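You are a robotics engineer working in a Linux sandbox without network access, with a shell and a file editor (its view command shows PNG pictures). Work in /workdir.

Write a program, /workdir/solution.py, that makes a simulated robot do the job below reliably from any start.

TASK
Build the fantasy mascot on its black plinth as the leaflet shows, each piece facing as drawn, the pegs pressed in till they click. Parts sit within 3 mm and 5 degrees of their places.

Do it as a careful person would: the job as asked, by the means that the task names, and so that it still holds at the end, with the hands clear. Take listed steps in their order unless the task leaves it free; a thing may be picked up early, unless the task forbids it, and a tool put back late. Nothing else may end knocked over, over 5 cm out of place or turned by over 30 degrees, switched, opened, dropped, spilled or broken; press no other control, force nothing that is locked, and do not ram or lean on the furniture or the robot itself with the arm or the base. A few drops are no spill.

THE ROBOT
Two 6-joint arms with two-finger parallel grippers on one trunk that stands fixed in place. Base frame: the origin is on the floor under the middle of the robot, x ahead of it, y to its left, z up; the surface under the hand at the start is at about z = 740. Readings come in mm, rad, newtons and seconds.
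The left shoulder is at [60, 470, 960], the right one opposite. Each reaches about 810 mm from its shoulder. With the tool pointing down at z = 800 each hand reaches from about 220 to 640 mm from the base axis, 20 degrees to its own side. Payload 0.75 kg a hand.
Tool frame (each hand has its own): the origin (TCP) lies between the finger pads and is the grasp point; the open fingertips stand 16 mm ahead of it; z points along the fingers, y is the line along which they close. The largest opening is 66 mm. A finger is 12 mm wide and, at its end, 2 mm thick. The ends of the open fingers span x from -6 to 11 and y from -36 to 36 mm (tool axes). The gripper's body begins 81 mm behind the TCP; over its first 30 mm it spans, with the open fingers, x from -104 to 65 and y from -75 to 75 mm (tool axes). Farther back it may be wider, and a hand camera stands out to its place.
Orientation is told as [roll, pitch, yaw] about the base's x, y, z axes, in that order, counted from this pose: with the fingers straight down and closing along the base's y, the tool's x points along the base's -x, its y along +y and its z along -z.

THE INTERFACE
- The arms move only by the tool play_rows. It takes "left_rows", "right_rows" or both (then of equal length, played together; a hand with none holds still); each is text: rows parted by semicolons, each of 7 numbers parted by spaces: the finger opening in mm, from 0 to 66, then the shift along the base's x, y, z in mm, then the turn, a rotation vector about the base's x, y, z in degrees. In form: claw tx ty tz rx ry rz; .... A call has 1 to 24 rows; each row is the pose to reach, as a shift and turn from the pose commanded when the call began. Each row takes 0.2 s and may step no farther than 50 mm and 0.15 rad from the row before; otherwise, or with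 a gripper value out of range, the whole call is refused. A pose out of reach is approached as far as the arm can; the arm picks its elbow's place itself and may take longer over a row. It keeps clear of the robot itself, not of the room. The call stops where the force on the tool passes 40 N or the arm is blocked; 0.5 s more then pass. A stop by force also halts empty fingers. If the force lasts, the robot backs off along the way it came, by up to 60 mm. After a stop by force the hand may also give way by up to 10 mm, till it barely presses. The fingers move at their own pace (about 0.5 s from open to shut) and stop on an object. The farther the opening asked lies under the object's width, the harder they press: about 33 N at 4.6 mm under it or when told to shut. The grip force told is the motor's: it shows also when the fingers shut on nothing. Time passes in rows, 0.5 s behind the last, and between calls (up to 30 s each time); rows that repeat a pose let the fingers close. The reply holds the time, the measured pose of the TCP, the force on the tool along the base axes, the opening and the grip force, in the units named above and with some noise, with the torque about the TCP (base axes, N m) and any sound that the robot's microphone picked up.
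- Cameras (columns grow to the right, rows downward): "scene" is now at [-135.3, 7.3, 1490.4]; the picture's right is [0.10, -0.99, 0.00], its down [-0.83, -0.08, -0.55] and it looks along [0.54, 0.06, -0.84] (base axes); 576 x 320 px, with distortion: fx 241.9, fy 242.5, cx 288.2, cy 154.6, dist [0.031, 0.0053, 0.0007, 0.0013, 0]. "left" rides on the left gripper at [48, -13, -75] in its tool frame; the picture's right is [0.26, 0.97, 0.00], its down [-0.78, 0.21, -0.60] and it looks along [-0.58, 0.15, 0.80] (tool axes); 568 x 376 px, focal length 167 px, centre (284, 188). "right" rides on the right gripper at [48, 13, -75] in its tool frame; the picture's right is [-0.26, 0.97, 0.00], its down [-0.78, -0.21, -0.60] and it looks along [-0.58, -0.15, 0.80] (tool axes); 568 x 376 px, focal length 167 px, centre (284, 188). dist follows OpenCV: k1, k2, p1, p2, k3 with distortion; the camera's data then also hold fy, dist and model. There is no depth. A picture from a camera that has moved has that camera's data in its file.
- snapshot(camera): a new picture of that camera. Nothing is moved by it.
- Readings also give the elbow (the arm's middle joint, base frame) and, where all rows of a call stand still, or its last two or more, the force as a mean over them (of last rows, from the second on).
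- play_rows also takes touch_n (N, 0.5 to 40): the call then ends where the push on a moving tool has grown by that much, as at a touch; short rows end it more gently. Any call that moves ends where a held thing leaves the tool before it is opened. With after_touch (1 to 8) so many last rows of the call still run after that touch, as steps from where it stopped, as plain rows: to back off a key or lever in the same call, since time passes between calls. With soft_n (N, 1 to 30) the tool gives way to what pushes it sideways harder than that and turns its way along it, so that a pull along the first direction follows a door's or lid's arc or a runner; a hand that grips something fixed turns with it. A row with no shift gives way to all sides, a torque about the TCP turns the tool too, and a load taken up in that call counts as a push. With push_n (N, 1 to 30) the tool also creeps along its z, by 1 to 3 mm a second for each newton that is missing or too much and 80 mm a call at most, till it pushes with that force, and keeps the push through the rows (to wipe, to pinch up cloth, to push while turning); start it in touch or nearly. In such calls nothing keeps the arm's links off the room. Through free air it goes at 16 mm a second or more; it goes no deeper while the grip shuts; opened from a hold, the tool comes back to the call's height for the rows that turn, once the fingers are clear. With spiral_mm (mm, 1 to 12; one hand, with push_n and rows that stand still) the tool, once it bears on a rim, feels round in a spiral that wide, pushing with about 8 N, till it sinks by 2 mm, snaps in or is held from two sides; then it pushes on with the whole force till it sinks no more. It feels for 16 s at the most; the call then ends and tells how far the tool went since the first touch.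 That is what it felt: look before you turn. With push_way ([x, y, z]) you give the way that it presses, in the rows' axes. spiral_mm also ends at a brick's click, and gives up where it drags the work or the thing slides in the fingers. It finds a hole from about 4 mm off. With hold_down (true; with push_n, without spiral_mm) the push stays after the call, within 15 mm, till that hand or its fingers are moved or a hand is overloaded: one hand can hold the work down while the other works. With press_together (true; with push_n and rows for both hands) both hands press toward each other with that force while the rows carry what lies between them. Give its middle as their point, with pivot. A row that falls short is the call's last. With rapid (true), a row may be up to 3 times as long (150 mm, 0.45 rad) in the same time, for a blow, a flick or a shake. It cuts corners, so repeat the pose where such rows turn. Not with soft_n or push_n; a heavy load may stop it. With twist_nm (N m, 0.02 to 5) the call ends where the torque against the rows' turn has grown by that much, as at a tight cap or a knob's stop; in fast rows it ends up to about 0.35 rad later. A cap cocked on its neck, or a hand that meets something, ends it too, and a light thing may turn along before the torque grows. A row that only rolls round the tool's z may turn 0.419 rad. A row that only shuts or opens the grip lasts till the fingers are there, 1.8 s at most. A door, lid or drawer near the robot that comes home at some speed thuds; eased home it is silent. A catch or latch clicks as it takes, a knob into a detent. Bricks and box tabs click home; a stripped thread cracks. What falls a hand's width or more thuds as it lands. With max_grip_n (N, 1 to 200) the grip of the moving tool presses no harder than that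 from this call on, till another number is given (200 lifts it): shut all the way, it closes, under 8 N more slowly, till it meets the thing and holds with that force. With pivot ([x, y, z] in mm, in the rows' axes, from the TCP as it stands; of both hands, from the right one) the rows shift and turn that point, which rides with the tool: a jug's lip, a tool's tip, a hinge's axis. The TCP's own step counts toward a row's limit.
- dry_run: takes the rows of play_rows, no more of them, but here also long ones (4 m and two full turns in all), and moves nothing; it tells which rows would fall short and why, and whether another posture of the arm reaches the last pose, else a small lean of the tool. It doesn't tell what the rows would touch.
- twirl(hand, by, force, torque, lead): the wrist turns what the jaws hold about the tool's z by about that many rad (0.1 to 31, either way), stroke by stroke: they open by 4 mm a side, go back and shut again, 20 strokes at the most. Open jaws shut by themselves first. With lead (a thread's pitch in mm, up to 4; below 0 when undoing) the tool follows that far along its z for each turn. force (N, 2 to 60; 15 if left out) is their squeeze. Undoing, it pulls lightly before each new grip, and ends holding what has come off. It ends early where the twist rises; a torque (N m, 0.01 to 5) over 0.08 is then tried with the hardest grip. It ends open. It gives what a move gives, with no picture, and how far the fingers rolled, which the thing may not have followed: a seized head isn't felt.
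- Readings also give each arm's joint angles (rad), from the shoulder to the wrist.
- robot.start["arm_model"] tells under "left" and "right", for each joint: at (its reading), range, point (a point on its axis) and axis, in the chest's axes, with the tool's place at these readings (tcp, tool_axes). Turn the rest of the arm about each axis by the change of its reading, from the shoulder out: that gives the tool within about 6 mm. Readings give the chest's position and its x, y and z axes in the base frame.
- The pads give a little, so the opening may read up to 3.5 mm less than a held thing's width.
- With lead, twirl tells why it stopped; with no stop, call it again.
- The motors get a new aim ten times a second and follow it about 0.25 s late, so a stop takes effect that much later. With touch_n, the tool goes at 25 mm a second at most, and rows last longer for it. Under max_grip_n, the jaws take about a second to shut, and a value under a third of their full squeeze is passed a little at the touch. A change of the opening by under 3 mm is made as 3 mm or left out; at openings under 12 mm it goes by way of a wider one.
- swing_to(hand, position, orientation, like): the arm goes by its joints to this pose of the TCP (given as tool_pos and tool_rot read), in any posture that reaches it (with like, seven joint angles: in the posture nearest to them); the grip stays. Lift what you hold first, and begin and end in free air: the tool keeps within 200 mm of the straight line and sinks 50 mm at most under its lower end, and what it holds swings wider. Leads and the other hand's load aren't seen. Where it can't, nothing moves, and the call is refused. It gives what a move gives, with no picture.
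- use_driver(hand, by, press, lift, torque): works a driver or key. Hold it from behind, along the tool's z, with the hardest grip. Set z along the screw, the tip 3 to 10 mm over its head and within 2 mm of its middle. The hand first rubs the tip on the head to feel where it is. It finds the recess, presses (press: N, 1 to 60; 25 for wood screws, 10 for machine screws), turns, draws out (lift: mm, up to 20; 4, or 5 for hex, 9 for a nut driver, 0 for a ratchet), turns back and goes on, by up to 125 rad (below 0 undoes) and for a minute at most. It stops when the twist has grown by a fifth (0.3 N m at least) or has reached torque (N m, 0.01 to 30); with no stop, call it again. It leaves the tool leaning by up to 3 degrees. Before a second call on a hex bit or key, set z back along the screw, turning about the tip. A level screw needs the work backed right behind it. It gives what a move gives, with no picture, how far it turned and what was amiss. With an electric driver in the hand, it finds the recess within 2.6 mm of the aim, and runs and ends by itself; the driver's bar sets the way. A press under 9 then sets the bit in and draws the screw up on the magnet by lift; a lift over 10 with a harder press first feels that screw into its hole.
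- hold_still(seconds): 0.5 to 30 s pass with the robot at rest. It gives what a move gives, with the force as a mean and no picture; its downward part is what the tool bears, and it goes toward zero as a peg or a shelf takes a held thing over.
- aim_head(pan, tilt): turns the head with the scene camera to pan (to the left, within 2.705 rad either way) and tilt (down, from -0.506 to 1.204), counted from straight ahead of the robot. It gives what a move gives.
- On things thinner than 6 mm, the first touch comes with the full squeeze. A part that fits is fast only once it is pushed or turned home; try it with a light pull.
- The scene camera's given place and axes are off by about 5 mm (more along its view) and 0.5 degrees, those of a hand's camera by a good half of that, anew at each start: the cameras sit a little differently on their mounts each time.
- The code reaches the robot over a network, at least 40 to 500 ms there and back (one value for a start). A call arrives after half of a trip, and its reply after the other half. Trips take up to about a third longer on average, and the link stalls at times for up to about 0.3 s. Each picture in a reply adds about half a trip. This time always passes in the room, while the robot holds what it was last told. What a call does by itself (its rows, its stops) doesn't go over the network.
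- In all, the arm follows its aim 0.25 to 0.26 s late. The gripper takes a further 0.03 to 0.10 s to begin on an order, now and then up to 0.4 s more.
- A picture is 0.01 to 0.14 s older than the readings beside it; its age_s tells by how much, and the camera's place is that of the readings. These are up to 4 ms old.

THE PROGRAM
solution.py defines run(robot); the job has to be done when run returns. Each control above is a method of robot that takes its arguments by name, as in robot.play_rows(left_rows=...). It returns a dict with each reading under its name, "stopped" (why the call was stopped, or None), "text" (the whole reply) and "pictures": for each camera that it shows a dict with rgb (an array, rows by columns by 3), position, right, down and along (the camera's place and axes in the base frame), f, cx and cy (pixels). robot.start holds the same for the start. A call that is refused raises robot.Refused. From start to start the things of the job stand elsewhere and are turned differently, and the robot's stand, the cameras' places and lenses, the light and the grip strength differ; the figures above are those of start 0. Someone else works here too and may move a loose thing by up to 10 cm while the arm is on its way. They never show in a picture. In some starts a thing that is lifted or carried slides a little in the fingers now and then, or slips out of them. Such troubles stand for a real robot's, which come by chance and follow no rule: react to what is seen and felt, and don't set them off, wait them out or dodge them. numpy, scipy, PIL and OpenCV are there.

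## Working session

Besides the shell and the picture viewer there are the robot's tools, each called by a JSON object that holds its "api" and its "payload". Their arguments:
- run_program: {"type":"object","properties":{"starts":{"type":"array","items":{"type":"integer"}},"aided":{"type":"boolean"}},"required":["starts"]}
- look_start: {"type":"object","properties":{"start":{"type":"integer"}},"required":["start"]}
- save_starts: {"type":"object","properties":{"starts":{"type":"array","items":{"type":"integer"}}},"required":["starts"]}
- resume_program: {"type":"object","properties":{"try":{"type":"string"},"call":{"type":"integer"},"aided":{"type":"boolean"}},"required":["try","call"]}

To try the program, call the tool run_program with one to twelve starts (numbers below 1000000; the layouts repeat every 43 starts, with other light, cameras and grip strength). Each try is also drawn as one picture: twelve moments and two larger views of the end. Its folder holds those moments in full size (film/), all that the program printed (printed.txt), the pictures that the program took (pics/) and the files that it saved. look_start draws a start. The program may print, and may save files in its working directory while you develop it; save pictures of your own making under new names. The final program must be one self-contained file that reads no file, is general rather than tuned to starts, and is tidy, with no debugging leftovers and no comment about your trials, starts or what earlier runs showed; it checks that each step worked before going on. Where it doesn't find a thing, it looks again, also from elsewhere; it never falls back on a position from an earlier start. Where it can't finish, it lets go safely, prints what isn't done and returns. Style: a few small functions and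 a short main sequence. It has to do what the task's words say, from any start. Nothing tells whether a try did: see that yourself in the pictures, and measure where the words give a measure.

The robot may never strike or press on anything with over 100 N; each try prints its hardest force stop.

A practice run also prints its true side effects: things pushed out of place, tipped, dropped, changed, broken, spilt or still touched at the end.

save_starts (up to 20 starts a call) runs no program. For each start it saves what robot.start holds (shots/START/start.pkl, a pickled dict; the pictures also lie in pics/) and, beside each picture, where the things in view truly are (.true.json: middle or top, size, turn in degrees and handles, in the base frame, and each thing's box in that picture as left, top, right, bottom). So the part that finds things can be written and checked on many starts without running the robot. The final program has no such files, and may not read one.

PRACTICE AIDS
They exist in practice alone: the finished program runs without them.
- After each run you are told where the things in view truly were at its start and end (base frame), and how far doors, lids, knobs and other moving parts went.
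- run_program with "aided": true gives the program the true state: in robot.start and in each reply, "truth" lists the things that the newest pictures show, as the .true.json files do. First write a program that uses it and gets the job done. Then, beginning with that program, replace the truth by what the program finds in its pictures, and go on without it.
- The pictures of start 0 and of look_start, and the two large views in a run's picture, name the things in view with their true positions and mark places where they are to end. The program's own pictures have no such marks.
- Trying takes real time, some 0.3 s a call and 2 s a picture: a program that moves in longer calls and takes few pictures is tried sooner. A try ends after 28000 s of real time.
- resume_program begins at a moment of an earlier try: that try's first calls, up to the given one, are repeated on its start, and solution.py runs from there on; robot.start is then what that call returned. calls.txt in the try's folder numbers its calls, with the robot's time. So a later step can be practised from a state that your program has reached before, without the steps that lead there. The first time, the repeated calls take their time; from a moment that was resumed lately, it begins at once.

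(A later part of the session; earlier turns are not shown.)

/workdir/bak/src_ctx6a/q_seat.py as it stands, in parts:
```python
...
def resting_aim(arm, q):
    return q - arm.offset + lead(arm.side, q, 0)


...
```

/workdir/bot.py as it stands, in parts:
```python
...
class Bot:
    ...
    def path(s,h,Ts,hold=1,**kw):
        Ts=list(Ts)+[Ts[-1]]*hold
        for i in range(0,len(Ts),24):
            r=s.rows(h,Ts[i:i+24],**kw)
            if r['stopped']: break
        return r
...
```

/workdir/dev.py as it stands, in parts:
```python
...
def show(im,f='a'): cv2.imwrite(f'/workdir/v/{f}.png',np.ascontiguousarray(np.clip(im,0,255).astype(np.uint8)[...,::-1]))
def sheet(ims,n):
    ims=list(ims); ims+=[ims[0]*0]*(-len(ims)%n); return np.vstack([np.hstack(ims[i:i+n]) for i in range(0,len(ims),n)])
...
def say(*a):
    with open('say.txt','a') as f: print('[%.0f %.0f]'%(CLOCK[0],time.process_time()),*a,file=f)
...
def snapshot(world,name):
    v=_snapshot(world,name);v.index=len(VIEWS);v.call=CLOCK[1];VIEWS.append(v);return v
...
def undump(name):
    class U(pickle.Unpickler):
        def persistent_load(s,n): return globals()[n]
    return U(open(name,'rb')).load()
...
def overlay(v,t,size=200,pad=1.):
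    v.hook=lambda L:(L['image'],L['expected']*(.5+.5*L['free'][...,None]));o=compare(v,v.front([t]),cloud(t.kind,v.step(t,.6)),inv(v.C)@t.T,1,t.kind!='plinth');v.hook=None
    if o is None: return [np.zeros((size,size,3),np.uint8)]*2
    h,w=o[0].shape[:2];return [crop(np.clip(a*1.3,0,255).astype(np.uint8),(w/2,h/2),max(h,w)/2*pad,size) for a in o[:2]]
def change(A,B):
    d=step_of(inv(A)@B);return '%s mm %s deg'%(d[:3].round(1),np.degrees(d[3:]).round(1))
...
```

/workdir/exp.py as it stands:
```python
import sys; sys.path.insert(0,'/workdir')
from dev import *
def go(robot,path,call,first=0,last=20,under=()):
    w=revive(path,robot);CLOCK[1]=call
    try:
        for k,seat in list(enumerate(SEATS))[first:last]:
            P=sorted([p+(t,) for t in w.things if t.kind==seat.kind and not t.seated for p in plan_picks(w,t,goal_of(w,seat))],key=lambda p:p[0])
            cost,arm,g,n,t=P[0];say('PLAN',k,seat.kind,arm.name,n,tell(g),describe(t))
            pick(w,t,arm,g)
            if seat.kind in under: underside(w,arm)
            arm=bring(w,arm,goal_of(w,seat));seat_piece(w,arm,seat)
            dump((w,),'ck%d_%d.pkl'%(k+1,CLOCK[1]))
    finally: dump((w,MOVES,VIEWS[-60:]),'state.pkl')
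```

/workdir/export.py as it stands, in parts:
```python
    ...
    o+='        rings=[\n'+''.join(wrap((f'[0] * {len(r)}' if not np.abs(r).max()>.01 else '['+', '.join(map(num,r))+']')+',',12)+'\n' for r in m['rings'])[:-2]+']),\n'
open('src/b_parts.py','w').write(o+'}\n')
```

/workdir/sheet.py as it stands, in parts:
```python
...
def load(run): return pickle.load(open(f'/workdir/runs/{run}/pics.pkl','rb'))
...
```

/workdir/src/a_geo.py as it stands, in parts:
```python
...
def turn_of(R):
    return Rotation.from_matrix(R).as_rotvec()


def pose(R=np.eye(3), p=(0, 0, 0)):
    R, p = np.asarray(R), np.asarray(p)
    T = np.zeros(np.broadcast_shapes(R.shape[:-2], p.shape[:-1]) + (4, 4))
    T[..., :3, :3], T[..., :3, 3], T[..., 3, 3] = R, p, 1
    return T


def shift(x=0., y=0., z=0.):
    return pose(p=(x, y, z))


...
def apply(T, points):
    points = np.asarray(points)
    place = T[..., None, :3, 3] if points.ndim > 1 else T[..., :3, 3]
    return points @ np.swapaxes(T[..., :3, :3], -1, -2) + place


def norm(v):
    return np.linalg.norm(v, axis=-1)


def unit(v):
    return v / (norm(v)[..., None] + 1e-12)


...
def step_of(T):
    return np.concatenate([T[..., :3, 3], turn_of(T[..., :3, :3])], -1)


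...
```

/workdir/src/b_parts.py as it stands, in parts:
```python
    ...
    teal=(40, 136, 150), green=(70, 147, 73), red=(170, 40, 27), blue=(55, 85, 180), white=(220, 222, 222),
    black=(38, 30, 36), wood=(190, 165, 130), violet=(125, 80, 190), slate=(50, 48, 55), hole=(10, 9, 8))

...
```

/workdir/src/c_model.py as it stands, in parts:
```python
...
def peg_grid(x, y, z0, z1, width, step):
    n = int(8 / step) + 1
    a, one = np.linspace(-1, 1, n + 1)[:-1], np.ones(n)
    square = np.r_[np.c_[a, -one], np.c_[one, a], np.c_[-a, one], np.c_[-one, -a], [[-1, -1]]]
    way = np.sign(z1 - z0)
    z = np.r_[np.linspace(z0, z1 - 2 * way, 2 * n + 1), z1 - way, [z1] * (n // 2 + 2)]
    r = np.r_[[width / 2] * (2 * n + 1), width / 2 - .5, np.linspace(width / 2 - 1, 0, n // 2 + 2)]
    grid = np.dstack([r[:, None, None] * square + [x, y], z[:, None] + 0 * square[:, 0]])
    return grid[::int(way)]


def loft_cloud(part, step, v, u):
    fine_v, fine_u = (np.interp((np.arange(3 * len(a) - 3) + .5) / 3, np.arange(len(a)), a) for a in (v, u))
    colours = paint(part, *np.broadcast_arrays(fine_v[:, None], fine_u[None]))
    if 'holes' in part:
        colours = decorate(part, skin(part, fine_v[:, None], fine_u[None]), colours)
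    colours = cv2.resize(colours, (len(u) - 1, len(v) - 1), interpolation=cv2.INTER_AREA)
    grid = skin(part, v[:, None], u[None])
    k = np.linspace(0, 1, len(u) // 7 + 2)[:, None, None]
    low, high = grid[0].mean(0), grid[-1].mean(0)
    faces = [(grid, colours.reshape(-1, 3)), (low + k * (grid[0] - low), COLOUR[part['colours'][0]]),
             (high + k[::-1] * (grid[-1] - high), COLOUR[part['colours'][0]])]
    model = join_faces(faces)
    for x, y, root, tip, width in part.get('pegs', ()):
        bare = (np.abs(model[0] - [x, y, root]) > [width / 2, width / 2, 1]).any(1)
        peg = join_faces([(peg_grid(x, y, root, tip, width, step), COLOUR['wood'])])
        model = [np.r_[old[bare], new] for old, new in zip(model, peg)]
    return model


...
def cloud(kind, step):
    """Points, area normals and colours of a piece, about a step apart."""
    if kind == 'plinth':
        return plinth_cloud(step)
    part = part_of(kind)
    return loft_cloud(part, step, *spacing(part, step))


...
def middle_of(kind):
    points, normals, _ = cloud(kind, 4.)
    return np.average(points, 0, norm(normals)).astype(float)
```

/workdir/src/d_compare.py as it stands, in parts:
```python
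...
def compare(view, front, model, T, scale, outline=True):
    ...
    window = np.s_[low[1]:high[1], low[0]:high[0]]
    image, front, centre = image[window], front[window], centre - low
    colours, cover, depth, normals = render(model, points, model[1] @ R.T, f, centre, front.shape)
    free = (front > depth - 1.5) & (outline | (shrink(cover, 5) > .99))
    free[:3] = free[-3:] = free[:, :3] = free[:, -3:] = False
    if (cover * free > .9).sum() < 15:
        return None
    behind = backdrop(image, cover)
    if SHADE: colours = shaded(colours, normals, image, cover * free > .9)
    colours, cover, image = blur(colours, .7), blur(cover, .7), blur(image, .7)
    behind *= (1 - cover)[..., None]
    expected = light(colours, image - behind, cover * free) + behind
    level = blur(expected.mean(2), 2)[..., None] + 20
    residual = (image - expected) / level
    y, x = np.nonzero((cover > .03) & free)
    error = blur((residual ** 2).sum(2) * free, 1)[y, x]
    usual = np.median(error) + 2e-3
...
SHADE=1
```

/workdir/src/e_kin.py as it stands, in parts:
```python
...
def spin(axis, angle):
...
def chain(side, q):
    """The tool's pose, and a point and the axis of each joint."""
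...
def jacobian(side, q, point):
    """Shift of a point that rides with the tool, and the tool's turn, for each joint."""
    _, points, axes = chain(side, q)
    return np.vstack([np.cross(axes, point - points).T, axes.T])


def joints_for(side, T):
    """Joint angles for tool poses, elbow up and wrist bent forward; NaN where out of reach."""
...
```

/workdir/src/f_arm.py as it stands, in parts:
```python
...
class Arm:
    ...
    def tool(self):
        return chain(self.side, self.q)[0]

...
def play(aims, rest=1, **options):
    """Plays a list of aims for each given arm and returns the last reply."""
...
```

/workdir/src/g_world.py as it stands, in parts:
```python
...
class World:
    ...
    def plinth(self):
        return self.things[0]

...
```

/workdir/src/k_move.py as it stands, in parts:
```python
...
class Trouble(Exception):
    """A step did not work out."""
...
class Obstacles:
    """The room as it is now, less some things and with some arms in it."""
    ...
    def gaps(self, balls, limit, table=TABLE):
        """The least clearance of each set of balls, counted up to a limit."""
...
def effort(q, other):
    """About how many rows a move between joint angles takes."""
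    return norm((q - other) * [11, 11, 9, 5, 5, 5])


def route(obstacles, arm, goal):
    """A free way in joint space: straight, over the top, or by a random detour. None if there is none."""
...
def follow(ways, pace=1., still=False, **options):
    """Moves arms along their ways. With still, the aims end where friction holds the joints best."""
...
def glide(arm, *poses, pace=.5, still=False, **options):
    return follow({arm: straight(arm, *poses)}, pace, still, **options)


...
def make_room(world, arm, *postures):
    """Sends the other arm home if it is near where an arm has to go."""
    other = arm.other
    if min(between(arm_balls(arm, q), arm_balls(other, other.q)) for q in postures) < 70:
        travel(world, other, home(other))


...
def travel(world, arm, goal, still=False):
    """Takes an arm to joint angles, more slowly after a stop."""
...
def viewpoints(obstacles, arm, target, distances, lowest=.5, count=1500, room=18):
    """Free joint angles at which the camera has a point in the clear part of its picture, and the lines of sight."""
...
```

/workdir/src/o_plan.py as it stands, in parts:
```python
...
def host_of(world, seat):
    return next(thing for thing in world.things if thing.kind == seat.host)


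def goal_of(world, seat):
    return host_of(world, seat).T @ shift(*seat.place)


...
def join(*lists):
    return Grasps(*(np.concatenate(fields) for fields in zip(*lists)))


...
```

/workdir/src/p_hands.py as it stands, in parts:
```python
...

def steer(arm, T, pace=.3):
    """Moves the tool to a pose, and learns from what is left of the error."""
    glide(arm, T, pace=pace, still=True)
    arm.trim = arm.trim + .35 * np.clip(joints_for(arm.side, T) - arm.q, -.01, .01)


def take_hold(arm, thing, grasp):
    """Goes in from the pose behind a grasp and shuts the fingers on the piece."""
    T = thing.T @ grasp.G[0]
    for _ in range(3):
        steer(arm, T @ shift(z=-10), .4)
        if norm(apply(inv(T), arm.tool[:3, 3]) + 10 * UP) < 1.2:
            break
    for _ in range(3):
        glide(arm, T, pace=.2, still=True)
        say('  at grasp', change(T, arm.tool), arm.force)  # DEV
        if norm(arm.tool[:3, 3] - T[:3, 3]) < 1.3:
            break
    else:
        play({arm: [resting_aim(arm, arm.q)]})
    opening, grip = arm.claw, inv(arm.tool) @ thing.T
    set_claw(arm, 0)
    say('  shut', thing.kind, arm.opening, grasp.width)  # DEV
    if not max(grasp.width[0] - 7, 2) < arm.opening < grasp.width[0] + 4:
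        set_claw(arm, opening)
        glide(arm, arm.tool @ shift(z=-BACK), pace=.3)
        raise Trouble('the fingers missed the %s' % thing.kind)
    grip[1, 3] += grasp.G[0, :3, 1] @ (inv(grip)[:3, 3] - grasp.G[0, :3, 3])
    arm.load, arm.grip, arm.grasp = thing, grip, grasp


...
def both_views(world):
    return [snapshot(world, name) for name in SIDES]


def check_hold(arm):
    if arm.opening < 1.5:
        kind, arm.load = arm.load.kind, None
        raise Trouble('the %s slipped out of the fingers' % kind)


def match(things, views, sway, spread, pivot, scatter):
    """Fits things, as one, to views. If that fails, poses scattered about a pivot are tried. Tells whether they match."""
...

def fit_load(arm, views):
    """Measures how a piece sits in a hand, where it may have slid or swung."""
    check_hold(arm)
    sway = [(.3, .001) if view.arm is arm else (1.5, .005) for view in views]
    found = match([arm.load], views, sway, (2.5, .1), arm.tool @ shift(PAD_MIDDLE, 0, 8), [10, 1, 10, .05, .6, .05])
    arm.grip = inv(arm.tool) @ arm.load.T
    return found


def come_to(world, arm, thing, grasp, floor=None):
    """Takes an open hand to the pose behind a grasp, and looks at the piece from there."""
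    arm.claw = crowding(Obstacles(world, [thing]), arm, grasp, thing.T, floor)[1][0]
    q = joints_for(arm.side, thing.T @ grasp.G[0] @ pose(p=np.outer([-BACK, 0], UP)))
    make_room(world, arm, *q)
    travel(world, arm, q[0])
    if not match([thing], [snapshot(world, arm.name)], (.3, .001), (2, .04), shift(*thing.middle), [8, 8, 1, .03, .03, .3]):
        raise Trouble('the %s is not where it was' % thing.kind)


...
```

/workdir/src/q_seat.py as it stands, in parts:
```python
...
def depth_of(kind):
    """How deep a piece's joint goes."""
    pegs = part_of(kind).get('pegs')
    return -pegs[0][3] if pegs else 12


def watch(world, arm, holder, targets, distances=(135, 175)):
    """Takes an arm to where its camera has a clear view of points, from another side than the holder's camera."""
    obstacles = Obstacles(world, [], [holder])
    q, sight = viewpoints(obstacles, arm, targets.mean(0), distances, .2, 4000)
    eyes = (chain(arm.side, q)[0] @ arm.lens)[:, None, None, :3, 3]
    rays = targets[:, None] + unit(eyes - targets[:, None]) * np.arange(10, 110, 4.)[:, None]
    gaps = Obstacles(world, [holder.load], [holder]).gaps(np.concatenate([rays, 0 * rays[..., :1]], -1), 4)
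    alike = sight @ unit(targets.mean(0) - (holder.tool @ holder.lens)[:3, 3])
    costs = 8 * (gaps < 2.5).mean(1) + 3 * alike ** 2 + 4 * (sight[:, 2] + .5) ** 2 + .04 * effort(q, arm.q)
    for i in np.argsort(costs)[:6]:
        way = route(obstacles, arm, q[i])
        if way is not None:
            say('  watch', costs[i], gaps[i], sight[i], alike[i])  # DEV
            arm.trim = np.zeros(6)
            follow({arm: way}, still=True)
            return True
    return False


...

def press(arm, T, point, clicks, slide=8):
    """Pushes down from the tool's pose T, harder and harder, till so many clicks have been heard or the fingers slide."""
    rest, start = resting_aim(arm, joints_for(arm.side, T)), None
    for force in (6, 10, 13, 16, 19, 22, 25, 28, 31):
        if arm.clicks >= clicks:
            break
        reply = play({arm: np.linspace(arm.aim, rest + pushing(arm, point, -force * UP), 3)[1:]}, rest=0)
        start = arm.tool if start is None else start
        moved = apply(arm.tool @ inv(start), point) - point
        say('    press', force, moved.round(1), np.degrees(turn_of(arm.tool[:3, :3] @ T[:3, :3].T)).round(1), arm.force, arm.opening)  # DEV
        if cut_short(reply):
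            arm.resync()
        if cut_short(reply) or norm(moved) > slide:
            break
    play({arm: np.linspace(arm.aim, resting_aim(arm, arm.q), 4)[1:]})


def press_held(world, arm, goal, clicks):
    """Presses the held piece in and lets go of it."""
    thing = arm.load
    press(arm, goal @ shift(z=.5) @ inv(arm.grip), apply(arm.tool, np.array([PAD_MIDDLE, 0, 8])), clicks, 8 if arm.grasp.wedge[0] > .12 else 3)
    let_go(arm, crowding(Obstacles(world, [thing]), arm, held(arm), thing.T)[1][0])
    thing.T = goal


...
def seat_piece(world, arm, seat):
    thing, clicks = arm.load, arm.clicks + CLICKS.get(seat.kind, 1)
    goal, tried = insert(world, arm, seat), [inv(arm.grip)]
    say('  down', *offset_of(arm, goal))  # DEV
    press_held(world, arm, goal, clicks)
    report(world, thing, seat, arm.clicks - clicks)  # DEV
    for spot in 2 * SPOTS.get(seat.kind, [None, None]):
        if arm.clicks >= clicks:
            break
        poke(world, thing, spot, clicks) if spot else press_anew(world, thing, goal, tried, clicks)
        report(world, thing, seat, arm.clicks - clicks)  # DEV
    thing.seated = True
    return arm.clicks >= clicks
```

```bash
cd /workdir && cat > t.py <<'E'
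import dev
from dev import *
w,M,V=undump('runs/031_start19/state.pkl')
w3=undump('runs/031_start19/ck3_345.pkl')[0]
legs=[t for t in w.things if t.seated];h=w.arms[1].load
rel=[inv(w3.plinth.T)@t.T for t in w3.things if t.seated]
def reset():
    w.plinth.T=w3.plinth.T.copy()
    for t,r in zip(legs,rel): t.T=w.plinth.T@r
for v in V[:4]+V[12:24]:
    reset();a=w.arms[1];rd=[r for arm,r,o in v.hands if arm is a][0]
    h.T=chain(-1,rd+a.offset)[0]@a.grip if v.call>370 else shift(0,0,0)
    for k,t in enumerate(legs+[h]):
        out=[]
        for sh in (0,1):
            dev.SHADE=sh;T0=t.T
            r=fit([[t]],[v],[(4,.1)],(2,1.4,1,1,1,.7,.7,.7),(.1,.0003))
            d=apply(inv(v.C),apply(t.T,middle_of(t.kind)))-apply(inv(v.C),apply(T0,middle_of(t.kind)))
            ray=unit(apply(inv(v.C),apply(T0,middle_of(t.kind))))
            out.append('%.2f px %4d depth %5.1f turn %s'%(r.misfit[0],r.pixels[0],d@ray,np.degrees(step_of(inv(T0)@t.T)[3:]).round(1)));t.T=T0
        if r.pixels[0]>200: print(v.call,v.arm.name[0],k,'%.0f'%norm(t.middle-v.C[:3,3]),' | '.join(out))
E
timeout 300 python t.py
```

```text
333 l 0 157 0.33 px 3195 depth  -0.3 turn [ 4.1  2.4 -1.5] | 0.33 px 3193 depth  -0.2 turn [ 4.2  2.4 -1.5]
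333 l 1 190 0.48 px  845 depth   1.3 turn [-1.8  2.2  1.7] | 0.27 px  839 depth   2.1 turn [-2.2  2.9 -0.2]
333 l 2 209 0.54 px  698 depth   2.8 turn [-1.2 -0.1  3. ] | 0.35 px  702 depth   2.3 turn [-2.8  1.7  2.7]
334 r 0 107 0.25 px 3529 depth  -1.6 turn [1.7 3.5 0.7] | 0.25 px 3525 depth  -1.4 turn [1.8 3.4 0.7]
334 r 1 120 0.09 px  763 depth   5.3 turn [ 0.1 -1.5 -1.5] | 0.07 px  767 depth   3.6 turn [ 0.1 -1.1 -1.4]
334 r 2 122 0.38 px 6184 depth  -0.1 turn [-0.4 -0.5 -1.1] | 0.24 px 6092 depth   0.9 turn [-0.3 -0.4 -1. ]
344 l 0 156 0.19 px 2919 depth   4.2 turn [ 0.7 -1.1  0.8] | 0.19 px 2928 depth   4.0 turn [ 0.5 -1.1  0.9]
344 l 1 189 0.45 px  850 depth   1.5 turn [-1.9  2.1  1.7] | 0.28 px  842 depth   2.3 turn [-2.1  2.5  0.5]
344 l 2 209 0.49 px  691 depth   3.2 turn [-0.8  0.   4.2] | 0.32 px  696 depth   2.7 turn [-2.2  1.3  3.8]
345 r 0 142 0.24 px 1841 depth  -1.1 turn [-0.4 -0.6 -1. ] | 0.24 px 1833 depth  -1.2 turn [-0.4 -0.6 -0.9]
345 r 1 137 0.68 px 4241 depth   0.4 turn [-2.9 -0.2 -1.8] | 0.76 px 4294 depth  -0.8 turn [-3.   0.1 -2.3]
345 r 2 136 0.54 px 2352 depth   1.0 turn [ 1.1 -4.3 -1.7] | 0.69 px 2485 depth  -0.9 turn [ 2.5 -2.7 -2.5]
385 l 0 193 0.39 px  760 depth   4.1 turn [ 2.  -1.9 -6.7] | 0.60 px  859 depth   1.5 turn [ 1.6 -3.5 -6.1]
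385 l 1 217 0.51 px  649 depth   1.6 turn [-0.5 -2.3  5.1] | 0.37 px  657 depth   1.6 turn [-1.7 -0.2  2.4]
385 l 2 239 0.61 px  544 depth   4.1 turn [ 1.2 -1.5  0.4] | 0.46 px  548 depth   3.3 turn [-1.4 -0.3  0.6]
385 l 3 161 0.26 px 2604 depth   0.1 turn [ 3.3 -2.1  2.3] | 0.24 px 2599 depth   0.2 turn [ 3.4 -2.2  2.3]
386 r 0 137 0.54 px 1398 depth   2.1 turn [ 3.2  1.6 -1.3] | 0.31 px 1380 depth   4.6 turn [-1.6 -2.4  1.9]
386 r 1 128 0.42 px 4820 depth   1.7 turn [ 0.1 -0.4 -1.4] | 0.70 px 5040 depth   1.6 turn [ 2.1 -0.9 -4.9]
386 r 2 139 0.37 px 1101 depth   1.1 turn [-0.5 -0.9  0.9] | 0.26 px 1065 depth   1.2 turn [-0.4 -0.  -0.3]
386 r 3 109 0.31 px 2966 depth   3.4 turn [ 5.1 -1.4  1.9] | 0.29 px 2959 depth   3.5 turn [ 5.2 -1.4  1.7]
389 l 0 193 0.43 px  888 depth   4.9 turn [ 2.1 -1.9 -6.6] | 0.57 px  986 depth   2.2 turn [ 1.5 -3.3 -4.6]
389 l 1 217 0.47 px  652 depth   1.9 turn [-0.7 -2.4  4.5] | 0.38 px  663 depth   1.4 turn [-1.5 -1.1  2.9]
389 l 2 239 0.57 px  542 depth   4.9 turn [ 0.7 -1.3 -0.3] | 0.46 px  547 depth   3.9 turn [-1.3 -0.2 -0. ]
389 l 3 161 0.23 px 2580 depth   0.3 turn [ 3.6 -2.4  2.1] | 0.23 px 2578 depth   0.3 turn [ 3.6 -2.4  2.2]
390 r 0 137 0.50 px 1391 depth   3.6 turn [ 0.3 -1.   0.3] | 0.34 px 1391 depth   4.3 turn [-1.4 -2.2  1.6]
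390 r 1 126 0.44 px 4773 depth   1.5 turn [ 0.  -0.3 -1.7] | 0.77 px 5090 depth   1.1 turn [ 2.6 -1.3 -4.2]
390 r 2 137 0.49 px 1006 depth  -1.6 turn [-0.8 -3.2  0.9] | 0.25 px  893 depth   1.6 turn [-0.3  0.3 -0.4]
390 r 3 109 0.32 px 2968 depth   3.5 turn [ 5.2 -1.3  1.8] | 0.29 px 2943 depth   3.5 turn [ 5.2 -1.3  1.5]
393 l 0 193 0.38 px  849 depth   4.4 turn [ 1.5 -1.8 -6.4] | 0.54 px  944 depth   2.2 turn [ 0.7 -3.2 -4.8]
393 l 1 217 0.53 px  656 depth   1.1 turn [-0.9 -2.6  4.6] | 0.40 px  664 depth   1.2 turn [-1.8 -0.7  3. ]
393 l 2 239 0.50 px  531 depth   5.7 turn [ 0.7 -1.5  0.2] | 0.40 px  535 depth   4.1 turn [-1.1 -0.3  1.7]
393 l 3 162 0.24 px 2575 depth  -0.4 turn [ 3.4 -2.1  2.2] | 0.23 px 2573 depth  -0.4 turn [ 3.4 -2.2  2.3]
394 r 0 136 0.54 px 1480 depth   4.5 turn [ 0.5 -1.3  1.2] | 0.32 px 1470 depth   4.4 turn [-1.2 -2.2  1.4]
394 r 1 124 0.73 px 5223 depth   1.7 turn [ 1.7 -1.5 -4.6] | 0.77 px 5291 depth   1.2 turn [ 2.4 -1.1 -4.8]
394 r 2 135 0.51 px 1014 depth  -0.4 turn [-0.6 -3.4  1. ] | 0.26 px  895 depth   1.5 turn [-0.4  0.4 -0.5]
394 r 3 109 0.32 px 2977 depth   3.4 turn [ 5.1 -1.3  1.9] | 0.29 px 2952 depth   3.5 turn [ 5.2 -1.4  1.6]
398 l 0 192 0.38 px  832 depth   5.2 turn [-0.1 -1.6 -6.1] | 0.54 px  930 depth   2.8 turn [ 0.  -3.1 -3.7]
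398 l 1 217 0.53 px  647 depth   1.9 turn [-0.5 -2.7  3.7] | 0.42 px  664 depth   1.6 turn [-1.6 -0.8  2. ]
398 l 2 239 0.54 px  535 depth   5.1 turn [ 0.9 -1.7 -0.1] | 0.44 px  537 depth   4.1 turn [-1.2 -0.7  1.4]
398 l 3 162 0.23 px 2575 depth  -0.3 turn [ 3.4 -2.1  2.1] | 0.22 px 2578 depth  -0.4 turn [ 3.4 -2.1  2.3]
399 r 0 135 0.54 px 1499 depth   4.0 turn [ 0.8 -0.9  1. ] | 0.34 px 1495 depth   4.5 turn [-1.5 -2.5  1.8]
399 r 1 125 0.49 px 5061 depth   1.7 turn [ 0.  -0.5 -1.9] | 0.75 px 5242 depth   1.4 turn [ 2.4 -1.3 -5.3]
399 r 2 135 0.46 px 1042 depth   0.1 turn [-0.5 -2.6  1. ] | 0.27 px  940 depth   1.7 turn [-0.4  0.4 -0.5]
399 r 3 109 0.31 px 2982 depth   3.3 turn [ 5.1 -1.3  1.9] | 0.30 px 2972 depth   3.4 turn [ 5.2 -1.4  1.8]
401 l 0 192 0.35 px  687 depth   4.5 turn [ 0.2 -1.4 -6. ] | 0.53 px  777 depth   2.0 turn [ 0.8 -2.6 -3.7]
401 l 1 217 0.52 px  656 depth   1.2 turn [-0.6 -2.6  4.3] | 0.42 px  657 depth   1.4 turn [-1.8 -0.5  2.7]
401 l 2 239 0.54 px  529 depth   5.9 turn [ 1.3 -2.5  0.4] | 0.43 px  535 depth   4.9 turn [-1.  -1.1  1.3]
401 l 3 162 0.24 px 2616 depth  -0.5 turn [ 3.2 -1.6  1.9] | 0.23 px 2615 depth  -0.4 turn [ 3.2 -1.7  2. ]
402 r 0 134 0.55 px 1570 depth   5.3 turn [-1.1 -1.8  1.5] | 0.33 px 1575 depth   5.2 turn [-2.  -2.7  2.1]
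402 r 1 123 0.69 px 5619 depth   1.7 turn [ 1.6 -1.2 -4.1] | 0.72 px 5664 depth   1.4 turn [ 2.2 -0.7 -4.8]
402 r 2 134 0.41 px 1045 depth   0.4 turn [-0.5 -1.9  0.5] | 0.25 px  971 depth   1.0 turn [-0.4  0.2 -0.6]
402 r 3 109 0.29 px 2945 depth   3.1 turn [ 4.7 -0.7  1.6] | 0.28 px 2990 depth   3.2 turn [ 4.7 -0.7  1.5]
405 l 0 192 0.41 px  801 depth   4.5 turn [ 1.1 -1.7 -6.2] | 0.59 px  889 depth   1.7 turn [ 1.3 -3.1 -5.5]
405 l 1 217 0.55 px  652 depth   1.0 turn [-0.9 -2.2  4.5] | 0.34 px  657 depth   1.6 turn [-2.5  1.5  1.2]
405 l 2 239 0.63 px  542 depth   4.4 turn [ 0.7 -1.9 -0.9] | 0.44 px  552 depth   3.7 turn [-2.1 -0.4 -0.3]
405 l 3 162 0.24 px 2589 depth  -0.1 turn [ 2.8 -1.4  2.1] | 0.23 px 2586 depth  -0.1 turn [ 2.8 -1.5  2.1]
406 r 0 136 0.54 px 1378 depth   4.2 turn [ 2.2 -0.9  0.8] | 0.33 px 1364 depth   4.7 turn [-1.5 -2.2  1.5]
406 r 1 125 0.78 px 5346 depth   1.4 turn [ 2.4 -1.8 -4.9] | 0.72 px 5355 depth   0.9 turn [ 2.5 -0.7 -4.4]
406 r 2 135 0.39 px 1232 depth   1.2 turn [-0.2 -1.1  1. ] | 0.27 px 1163 depth   1.4 turn [-0.3  0.  -0.4]
406 r 3 109 0.31 px 2983 depth   3.1 turn [ 4.6 -0.6  1.5] | 0.29 px 2976 depth   3.1 turn [ 4.6 -0.5  1.3]
```

```bash
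cd /workdir && cat > t.py <<'E'
import dev
from dev import *
w,M,V=undump('runs/031_start19/state.pkl')
w3=undump('runs/031_start19/ck3_345.pkl')[0]
legs=[t for t in w.things if t.seated];h=w.arms[1].load
rel=[inv(w3.plinth.T)@t.T for t in w3.things if t.seated]
def reset():
    w.plinth.T=w3.plinth.T.copy()
    for t,r in zip(legs,rel): t.T=w.plinth.T@r
ims=[]
for v,k in ((V[12],0),(V[13],1),(V[13],3),(V[13],0),(V[12],3)):
    reset();a=w.arms[1];rd=[r for arm,r,o in v.hands if arm is a][0]
    h.T=chain(-1,rd+a.offset)[0]@a.grip
    t=(legs+[h])[k]
    for sh in (0,1):
        dev.SHADE=sh;T0=t.T
        r=fit([[t]],[v],[(4,.1)],(2,1.4,1,1,1,.7,.7,.7),(.1,.0003))
        ims+=overlay(v,t,250);t.T=T0
show(sheet(ims,4))
E
timeout 300 python t.py
```

```text
(no output)
```

View /workdir/v/a.png

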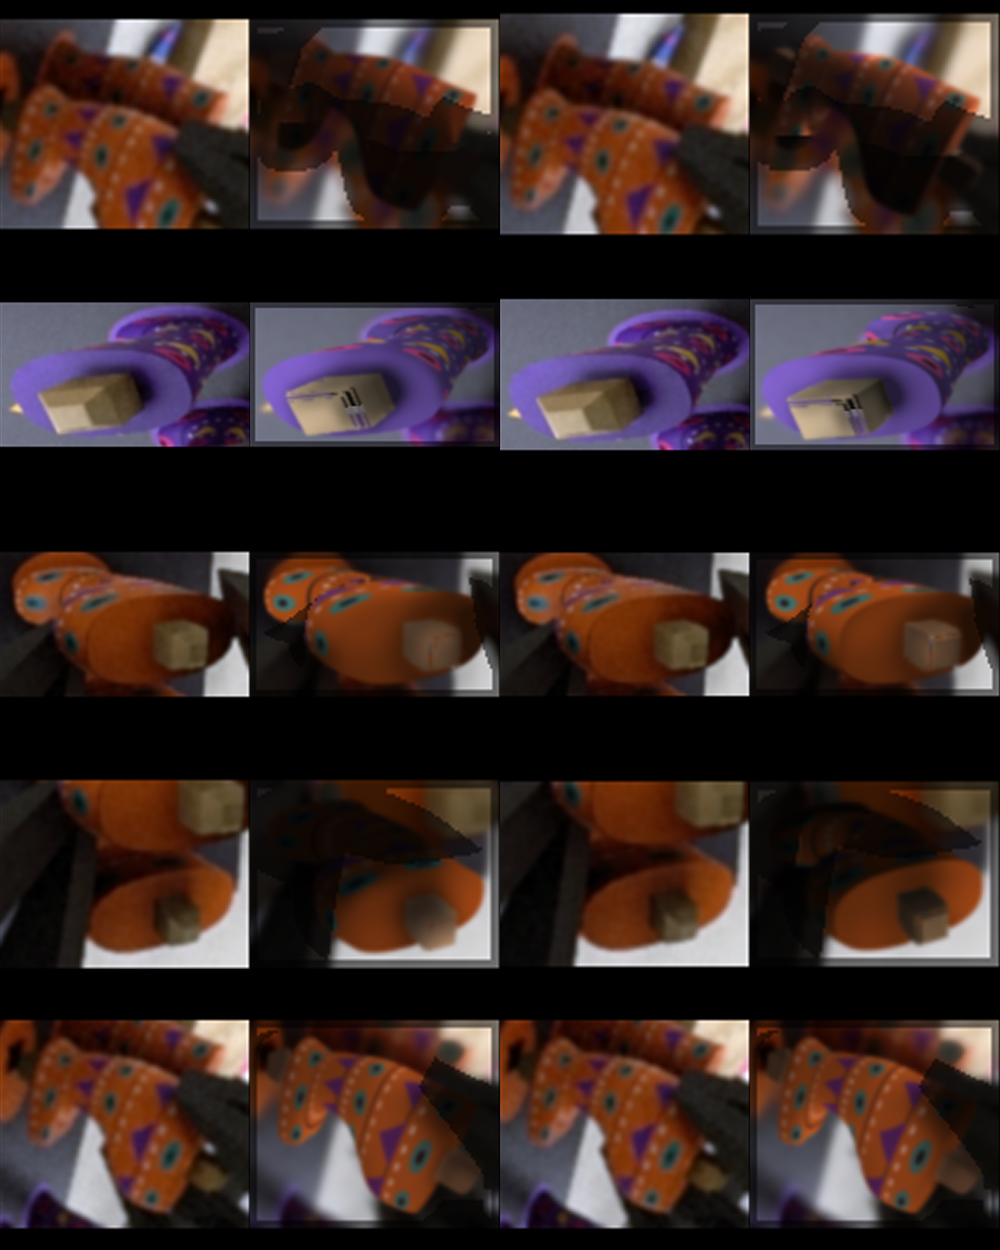

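```bash
cd /workdir && python - <<'E'
s=open('src/c_model.py').read()
old=s[s.index("    way = np.sign(z1 - z0)"):s.index("def loft_cloud")]
new='''    way = np.sign(z1 - z0)
    profile = np.array([[width / 2, z0], [width / 2, z1 - CH[0] * way], [width / 2 - CH[1], z1], [0, z1]])
    r, z = np.vstack([np.linspace(a, b, int(norm(b - a) / step) + 1, endpoint=False)
                      for a, b in zip(profile, profile[1:])] + [profile[-1]]).T
    grid = np.dstack([r[:, None, None] * square + [x, y], z[:, None] + 0 * square[:, 0]])
    return grid[::int(way)]


CH=[2,1]
'''
open('src/c_model.py','w').write(s.replace(old,new))
E
cat > t.py <<'E'
import dev
from dev import *
w,M,V=undump('runs/031_start19/state.pkl')
w3=undump('runs/031_start19/ck3_345.pkl')[0]
legs=[t for t in w.things if t.seated];h=w.arms[1].load
rel=[inv(w3.plinth.T)@t.T for t in w3.things if t.seated]
def reset():
    w.plinth.T=w3.plinth.T.copy()
    for t,r in zip(legs,rel): t.T=w.plinth.T@r
ims=[]
for ch in ((1,1),(1.5,1.5),(2,1),(2,1.5),(2.5,1),(3,1),(3,1.5),(4,1.5),(3,2)):
  dev.CH[:]=ch;cloud.cache_clear();out=[]
  for v,k in ((V[13],1),(V[13],3),(V[13],0),(V[1],2),(V[15],2),(V[1],1)):
    reset();a=w.arms[1];rd=[r for arm,r,o in v.hands if arm is a][0]
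    h.T=chain(-1,rd+a.offset)[0]@a.grip if v.call>370 else shift()
    t=(legs+[h])[k]
    r=fit([[t]],[v],[(4,.1)],(2,1.4,1,1,1,.7,.7,.7),(.1,.0003));out.append(r.misfit[0])
    if ch in((1,1),(2,1.5),(3,1.5)) and len(out) in(1,2,4): ims+=overlay(v,t,250)[ch!=(1,1):]
  print(ch,np.round(out,3))
show(sheet([ims[i] for i in (0,1,6,9,2,3,7,10,4,5,8,11)],4))
E
timeout 300 python t.py
```

```text
(1, 1) [0.682 0.293 0.305 0.216 0.264 0.075]
(1.5, 1.5) [0.682 0.284 0.278 0.217 0.264 0.075]
(2, 1) [0.702 0.292 0.309 0.214 0.264 0.075]
(2, 1.5) [0.705 0.285 0.275 0.216 0.264 0.075]
(2.5, 1) [0.718 0.29  0.313 0.211 0.264 0.075]
(3, 1) [0.725 0.289 0.315 0.211 0.264 0.075]
(3, 1.5) [0.714 0.275 0.279 0.217 0.264 0.075]
(4, 1.5) [0.722 0.29  0.291 0.226 0.264 0.075]
(3, 2) [0.669 0.311 0.273 0.215 0.264 0.075]
```

View /workdir/v/a.png

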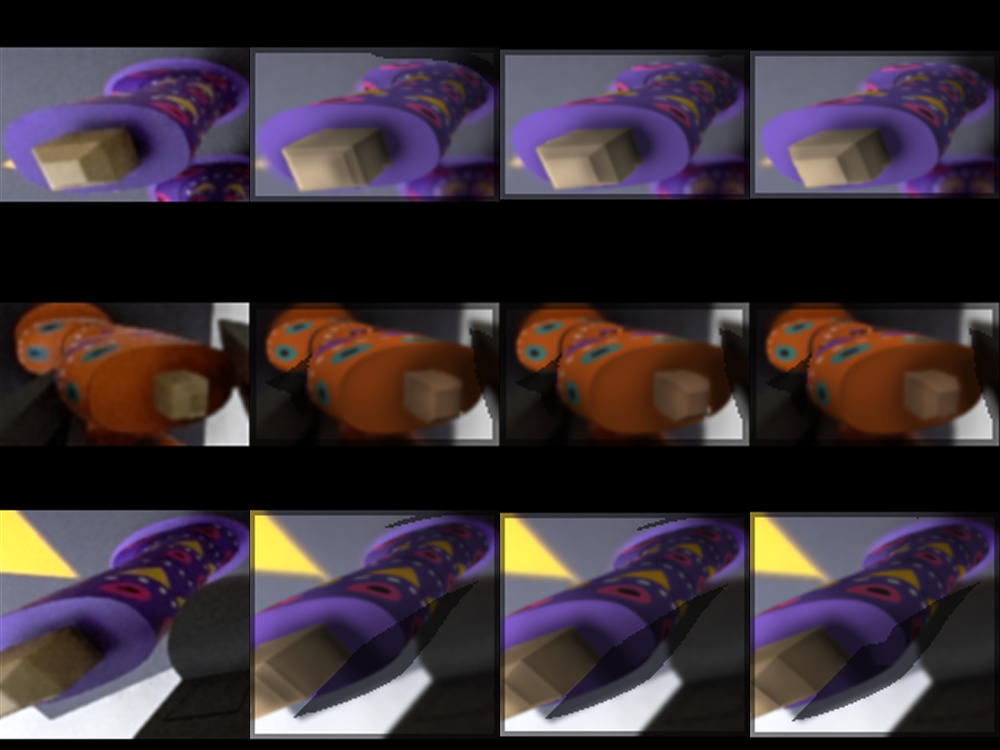

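```bash
cd /workdir && python - <<'E'
s=open('src/c_model.py').read()
s=s.replace("z1 - CH[0] * way], [width / 2 - CH[1], z1]","z1 - 3 * way], [width / 2 - 1.4, z1]").replace("CH=[2,1]\n","")
open('src/c_model.py','w').write(s)
s=open('src/d_compare.py').read()
s=s.replace("    if SHADE: colours","    colours").replace("SHADE=1\n","")
open('src/d_compare.py','w').write(s)
s=open('src/b_parts.py').read()
s=s.replace("wood=(190, 165, 130)","wood=(186, 158, 114)")
open('src/b_parts.py','w').write(s)

s=open('src/p_hands.py').read()
s=s.replace('''    T = thing.T @ grasp.G[0]
    for _ in range(3):
        steer(arm, T @ shift(z=-10), .4)''','''    T = thing.T @ grasp.G[0]
    for _ in range(4):
        steer(arm, T @ shift(z=-10), .4)''')
s=s.replace('''    for _ in range(3):
        glide(arm, T, pace=.2, still=True)
        say('  at grasp', change(T, arm.tool), arm.force)  # DEV
        if norm(arm.tool[:3, 3] - T[:3, 3]) < 1.3:
            break
    else:
        play({arm: [resting_aim(arm, arm.q)]})
    opening, grip = arm.claw, inv(arm.tool) @ thing.T
''','''    for _ in range(2):
        glide(arm, T, pace=.2, still=True)
        say('  at grasp', change(T, arm.tool), arm.force)  # DEV
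        if norm(arm.tool[:3, 3] - T[:3, 3]) < 1.3:
            break
    else:
        play({arm: [resting_aim(arm, arm.q)]})
    opening, grip = arm.claw, inv(arm.tool) @ T @ inv(grasp.G[0])
''')
s=s.replace('''def steer(arm, T, pace=.3):
    """Moves the tool to a pose, and learns from what is left of the error."""
    glide(arm, T, pace=pace, still=True)
    arm.trim = arm.trim + .35 * np.clip''','''def steer(arm, T, pace=.3):
    """Moves the tool to a pose, and learns from what is left of the error."""
    glide(arm, T, pace=pace, still=True)
    arm.trim = arm.trim + .3 * np.clip''')
open('src/p_hands.py','w').write(s)

s=open('src/q_seat.py').read()
a=s.index('def watch(');b=s.index('def press(arm')
new='''def joint_of(kind):
    return np.array(JOINTS.get(kind, (0, 0, 0)), float)


def assembly(world):
    return [world.plinth] + [thing for thing in world.things if thing.seated]


def hosts_of(world, seat):
    """The things to go by in seating a piece."""
    host = host_of(world, seat)
    return [host] + [thing for thing in assembly(world) if seat.kind == 'body' and thing is not host]


def showing(obstacles, cameras, things, joint, reach):
    """How large the things' surfaces within about a reach of a joint show in cameras."""
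    points = np.vstack([thing.points(2.) for thing in things])
    normals = np.vstack([cloud(thing.kind, 2.)[1] @ thing.T[:3, :3].T for thing in things])
    worth = norm(normals) / (reach ** 2 + norm(points - joint) ** 2) ** 2
    chosen = RANDOM.choice(len(points), 24, p=worth / worth.sum())
    points, normals = points[chosen], unit(normals[chosen])
    x, y, z = np.moveaxis(apply(inv(cameras), points), -1, 0)
    rays, steps = unit(cameras[:, None, :3, 3] - points), np.cumsum(np.linspace(4, 9, 16))
    sizes = np.maximum((rays * normals).sum(-1), 0) * (np.abs(y + .58 * z) < .5 * z) * (np.abs(x) < 1.6 * z) * (130 / z) ** 2
    i, j = np.nonzero(sizes)
    lines = (points + 3 * normals)[j, None] + rays[i, j, None] * steps[:, None]
    sizes[i, j] *= obstacles.gaps(np.dstack([lines, np.tile(1.5 + steps / 25, (len(i), 1))]), 1) > 0
    return sizes.mean(1)


def watch(world, arm, groups, joint, views):
    """A picture that shows groups of things round a joint well, from another side than the given views; None if there is no way."""
    obstacles = Obstacles(world, [], [arm.other])
    q, sight = viewpoints(obstacles, arm, joint + 5 * UP, (115, 190), .1, 4000)
    q, sight = q[:250], sight[:250]
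    cameras = chain(arm.side, q)[0] @ arm.lens
    costs = .02 * effort(q, arm.q) + sum(1.5 * (sight @ unit(joint - view.C[:3, 3])) ** 2 for view in views)
    for things, reach in product(groups, (15, 70)):
        costs -= .5 * np.log(showing(obstacles, cameras, things, joint, reach) + .01)
    for i in np.argsort(costs)[:6]:
        way = route(obstacles, arm, q[i])
        if way is not None:
            say('  watch', len(q), costs[i].round(1), sight[i].round(2))  # DEV
            arm.trim = np.zeros(6)
            with suppress(Stopped):
                follow({arm: way}, still=True)
            return snapshot(world, arm.name)


def move_mascot(world, thing, before, moved):
    """Moves the rest of the mascot as one of its parts has moved."""
    for other in assembly(world):
        if other not in moved:
            other.T = thing.T @ inv(before) @ other.T


def measure(world, thing, hosts, views):
    """Fits a piece and what it goes on to views. Tells whether both match."""
    before, start, holder = hosts[0].T, thing.T, next((arm for arm in world.arms if arm.load is thing), None)
    for again in (False, True):
        result = fit([[thing], hosts], views, [(2, .04), (2, .01)], (2, 1.4, 1, 1, .7, .7, .7), (1.2, .004))
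        say('  measure', result.misfit, result.pixels, 'piece', change(start, thing.T), 'host', change(before, hosts[0].T))  # DEV
        if result.misfit.max() < .38 or again:
            break
        if result.misfit[1] > .38:
            match(hosts, views, (1.2, .004), (4, .03), shift(*hosts[0].middle), [12, 12, 2, .01, .01, .1])
        if result.misfit[0] > .38:
            match([thing], views, (1.2, .004), (2.5, .1), *leeway(holder, thing))
    move_mascot(world, hosts[0], before, hosts + [thing])
    if holder:
        holder.grip = inv(holder.tool) @ thing.T
    return result.misfit.max() < .48


def sight_joint(world, arm, seat):
    """Measures the held piece against its seat in the hand's own picture and in two of the other hand."""
    hosts, views = hosts_of(world, seat), [snapshot(world, arm.name)]
    check_hold(arm)
    joint = apply(goal_of(world, seat), joint_of(seat.kind)) + 4 * UP
    for count in range(4):
        view = watch(world, arm.other, [[arm.load], hosts], joint, views[1:])
        views += [view] if view else []
        if count and measure(world, arm.load, hosts, views):
            return goal_of(world, seat)
    raise Trouble('the %s or its seat is not to be seen' % seat.kind)


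def pushing(arm, point, force):
    """By how much the aims must lead the joints for the hand to push at a point with a force."""
    return jacobian(arm.side, arm.q, point)[:3].T @ force / 1000 / STIFFNESS


def offset_of(thing, goal):
    """Where the end of a piece's joint is, from where it belongs, and how the piece is turned."""
    T, tip = inv(goal) @ thing.T, joint_of(thing.kind) - depth_of(thing.kind) * UP
    return apply(T, tip) - tip, turn_of(T[:3, :3])


def line_up(arm, goal, height):
    """Steers the held piece to a height over a pose."""
    for count in range(7):
        off, turned = offset_of(arm.load, goal)
        say('    off', off.round(2), np.degrees(turned).round(1))  # DEV
        if norm(off[:2]) < .5 + .1 * count and abs(off[2] - height) < 2.2 and norm(turned) < .02:
            break
        steer(arm, goal @ shift(z=height) @ inv(arm.grip))


def entered(thing, goal):
    off = offset_of(thing, goal)[0]
    return off[2] < depth_of(thing.kind) - 3 and norm(off[:2]) < 2.5


def lower_in(arm, goal):
    """Lowers the held piece toward a pose, and again if the arm strayed. Tells whether it went in."""
    depth = depth_of(arm.load.kind)
    for _ in range(4):
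        line_up(arm, goal, depth + 5)
        glide(arm, goal @ shift(z=.45 * depth) @ inv(arm.grip), pace=.12)
        off = offset_of(arm.load, goal)[0]
        say('  in?', entered(arm.load, goal), off.round(1), arm.force)  # DEV
        if entered(arm.load, goal):
            return True
        glide(arm, shift(z=depth + 6 - off[2]) @ arm.tool, pace=.2, still=True)
        if norm(off[:2]) < .8:
            break
    return False


def insert(world, arm, seat):
    """Puts the held piece's joint into its seat, and returns the pose in which it belongs."""
    thing, depth, goal = arm.load, depth_of(seat.kind), goal_of(world, seat)
    q = joints_for(arm.side, goal @ pose(p=np.outer([depth + 12, 0], UP)) @ inv(arm.grip))
    make_room(world, arm, *q)
    travel(world, arm, q[0], still=True)
    for attempt in range(6):
        goal = sight_joint(world, arm, seat)
        if lower_in(arm, goal @ pose(p=spin(2, 2.4 * attempt)[0] * .3 * attempt)):
            glide(arm, goal @ shift(z=1) @ inv(arm.grip), pace=.15, still=True)
            say('  down', *offset_of(thing, goal))  # DEV
            measure(world, thing, hosts_of(world, seat), both_views(world))
            goal = goal_of(world, seat)
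            say('  seen', *offset_of(thing, goal))  # DEV
            if entered(thing, goal):
                return goal
            glide(arm, shift(z=depth + 8) @ arm.tool, pace=.2, still=True)
    raise Trouble('the %s did not find its hole' % seat.kind)


'''
s=s[:a]+new+s[b:]
s=s.replace("    say('  down', *offset_of(arm, goal))  # DEV\n    press_held","    press_held")
open('src/q_seat.py','w').write(s)
s=open('src/p_hands.py').read()
s=s.replace('''def fit_load(arm, views):''','''def leeway(arm, thing):
    """About what, and how far, a piece may have shifted and turned in a hand or on its own."""
    if arm:
        return arm.tool @ shift(PAD_MIDDLE, 0, 8), [10, 1, 10, .05, .6, .05]
    return shift(*thing.middle), [8, 8, 1, .03, .03, .3]


def fit_load(arm, views):''')
s=s.replace("(2.5, .1), arm.tool @ shift(PAD_MIDDLE, 0, 8), [10, 1, 10, .05, .6, .05])","(2.5, .1), *leeway(arm, arm.load))")
s=s.replace("(2, .04), shift(*thing.middle), [8, 8, 1, .03, .03, .3]):","(2, .04), *leeway(None, thing)):")
open('src/p_hands.py','w').write(s)
E
cat > solution.py <<'E'
import sys; sys.path.insert(0,'/workdir')
from exp import *
def run(robot): go(robot,'/workdir/runs/031_start19/ck3_345.pkl',345,3,5,('body',))
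E
cat > t.py <<'E'
import dev
from dev import *
w,M,V=undump('runs/031_start19/state.pkl')
dev.follow=lambda *a,**k:0;dev.snapshot=lambda *a:0;dev.say=print
a=w.arms[1];seat=SEATS[3];t=time.time()
watch(w,a.other,[[a.load],hosts_of(w,seat)],goal_of(w,seat)[:3,3]+4*UP,[]);print(time.time()-t)
E
timeout 100 python t.py
```

```text
  watch 160 1.9 [ 0.11 -0.53 -0.84]
0.788330078125
```

{"api": "resume_program", "payload": {"try": "031_start19", "call": 345}}

```text
start 19: the program crashed; ended at 546 s after 9 calls; force stops 0; side effects: none; picture: runs/032_start19/film.png
truly, at the start (base frame, mm): mascot plinth middle [452.0, 11.0, 751.0], turned -3.0 degrees; mascot body middle [258.0, 135.0, 773.0], turned -79.0 degrees; front leg middle [500.0, 385.0, 749.0], turned 141.0 degrees; front leg middle [417.0, 395.0, 749.0], turned 101.0 degrees; big hind leg middle [633.0, 156.0, 754.0], turned 165.0 degrees; big hind leg middle [549.0, 372.0, 750.0], turned 18.0 degrees; back spine middle [340.0, -195.0, 771.0], turned -90.0 degrees; back spine middle [340.0, -237.0, 771.0], turned 90.0 degrees; back spine middle [341.0, -282.0, 771.0], turned 0.0 degrees; back spine middle [340.0, -327.0, 771.0], turned -90.0 degrees; back spine middle [340.0, -369.0, 771.0], turned 90.0 degrees; ruffed neck middle [244.0, 310.0, 757.0], turned 107.0 degrees; curved tail middle [533.0, 310.0, 748.0], turned -3.0 degrees; left wing middle [616.0, -186.0, 744.0], turned 114.0 degrees; right wing middle [286.0, -476.0, 747.0], turned 164.0 degrees; mascot head middle [324.0, 424.0, 761.0], turned 167.0 degrees
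truly, at the end (base frame, mm): mascot plinth middle [452.0, 11.0, 751.0], turned -3.0 degrees; mascot body middle [258.0, 135.0, 773.0], turned -79.0 degrees; front leg middle [405.0, 30.0, 792.0], turned -4.0 degrees; front leg middle [318.0, -88.0, 749.0], turned 34.0 degrees; big hind leg middle [631.0, 155.0, 751.0], turned 122.0 degrees; big hind leg middle [253.0, -62.0, 750.0], turned -85.0 degrees; ruffed neck middle [244.0, 310.0, 757.0], turned 107.0 degrees; curved tail middle [533.0, 310.0, 748.0], turned -3.0 degrees; left wing middle [616.0, -186.0, 744.0], turned 114.0 degrees; right wing middle [286.0, -476.0, 747.0], turned 164.0 degrees; mascot head middle [324.0, 424.0, 761.0], turned 167.0 degrees; tail flame middle [264.0, -31.0, 747.0], turned 96.0 degrees; left horn middle [521.0, -447.0, 744.0], turned -21.0 degrees; left ear middle [502.0, -469.0, 745.0], turned -134.0 degrees; right horn middle [242.0, -239.0, 747.0], turned -32.0 degrees; right ear middle [449.0, -139.0, 745.0], turned -36.0 degrees
Traceback (most recent call last):
  File "solution.py", line 3, in run
    def run(robot): go(robot,'/workdir/runs/031_start19/ck3_345.pkl',345,3,5,('body',))
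                    ~~^^^^^^^^^^^^^^^^^^^^^^^^^^^^^^^^^^^^^^^^^^^^^^^^^^^^^^^^^^^^^^^^^
  File "/workdir/exp.py", line 9, in go
    pick(w,t,arm,g)
    ~~~~^^^^^^^^^^^
  File "/workdir/src/p_hands.py", line 109, in pick
    take_hold(arm, thing, grasp)
    ~~~~~~~~~^^^^^^^^^^^^^^^^^^^
  File "/workdir/src/p_hands.py", line 35, in take_hold
    raise Trouble('the fingers missed the %s' % thing.kind)
dev.Trouble: the fingers missed the hind leg
```

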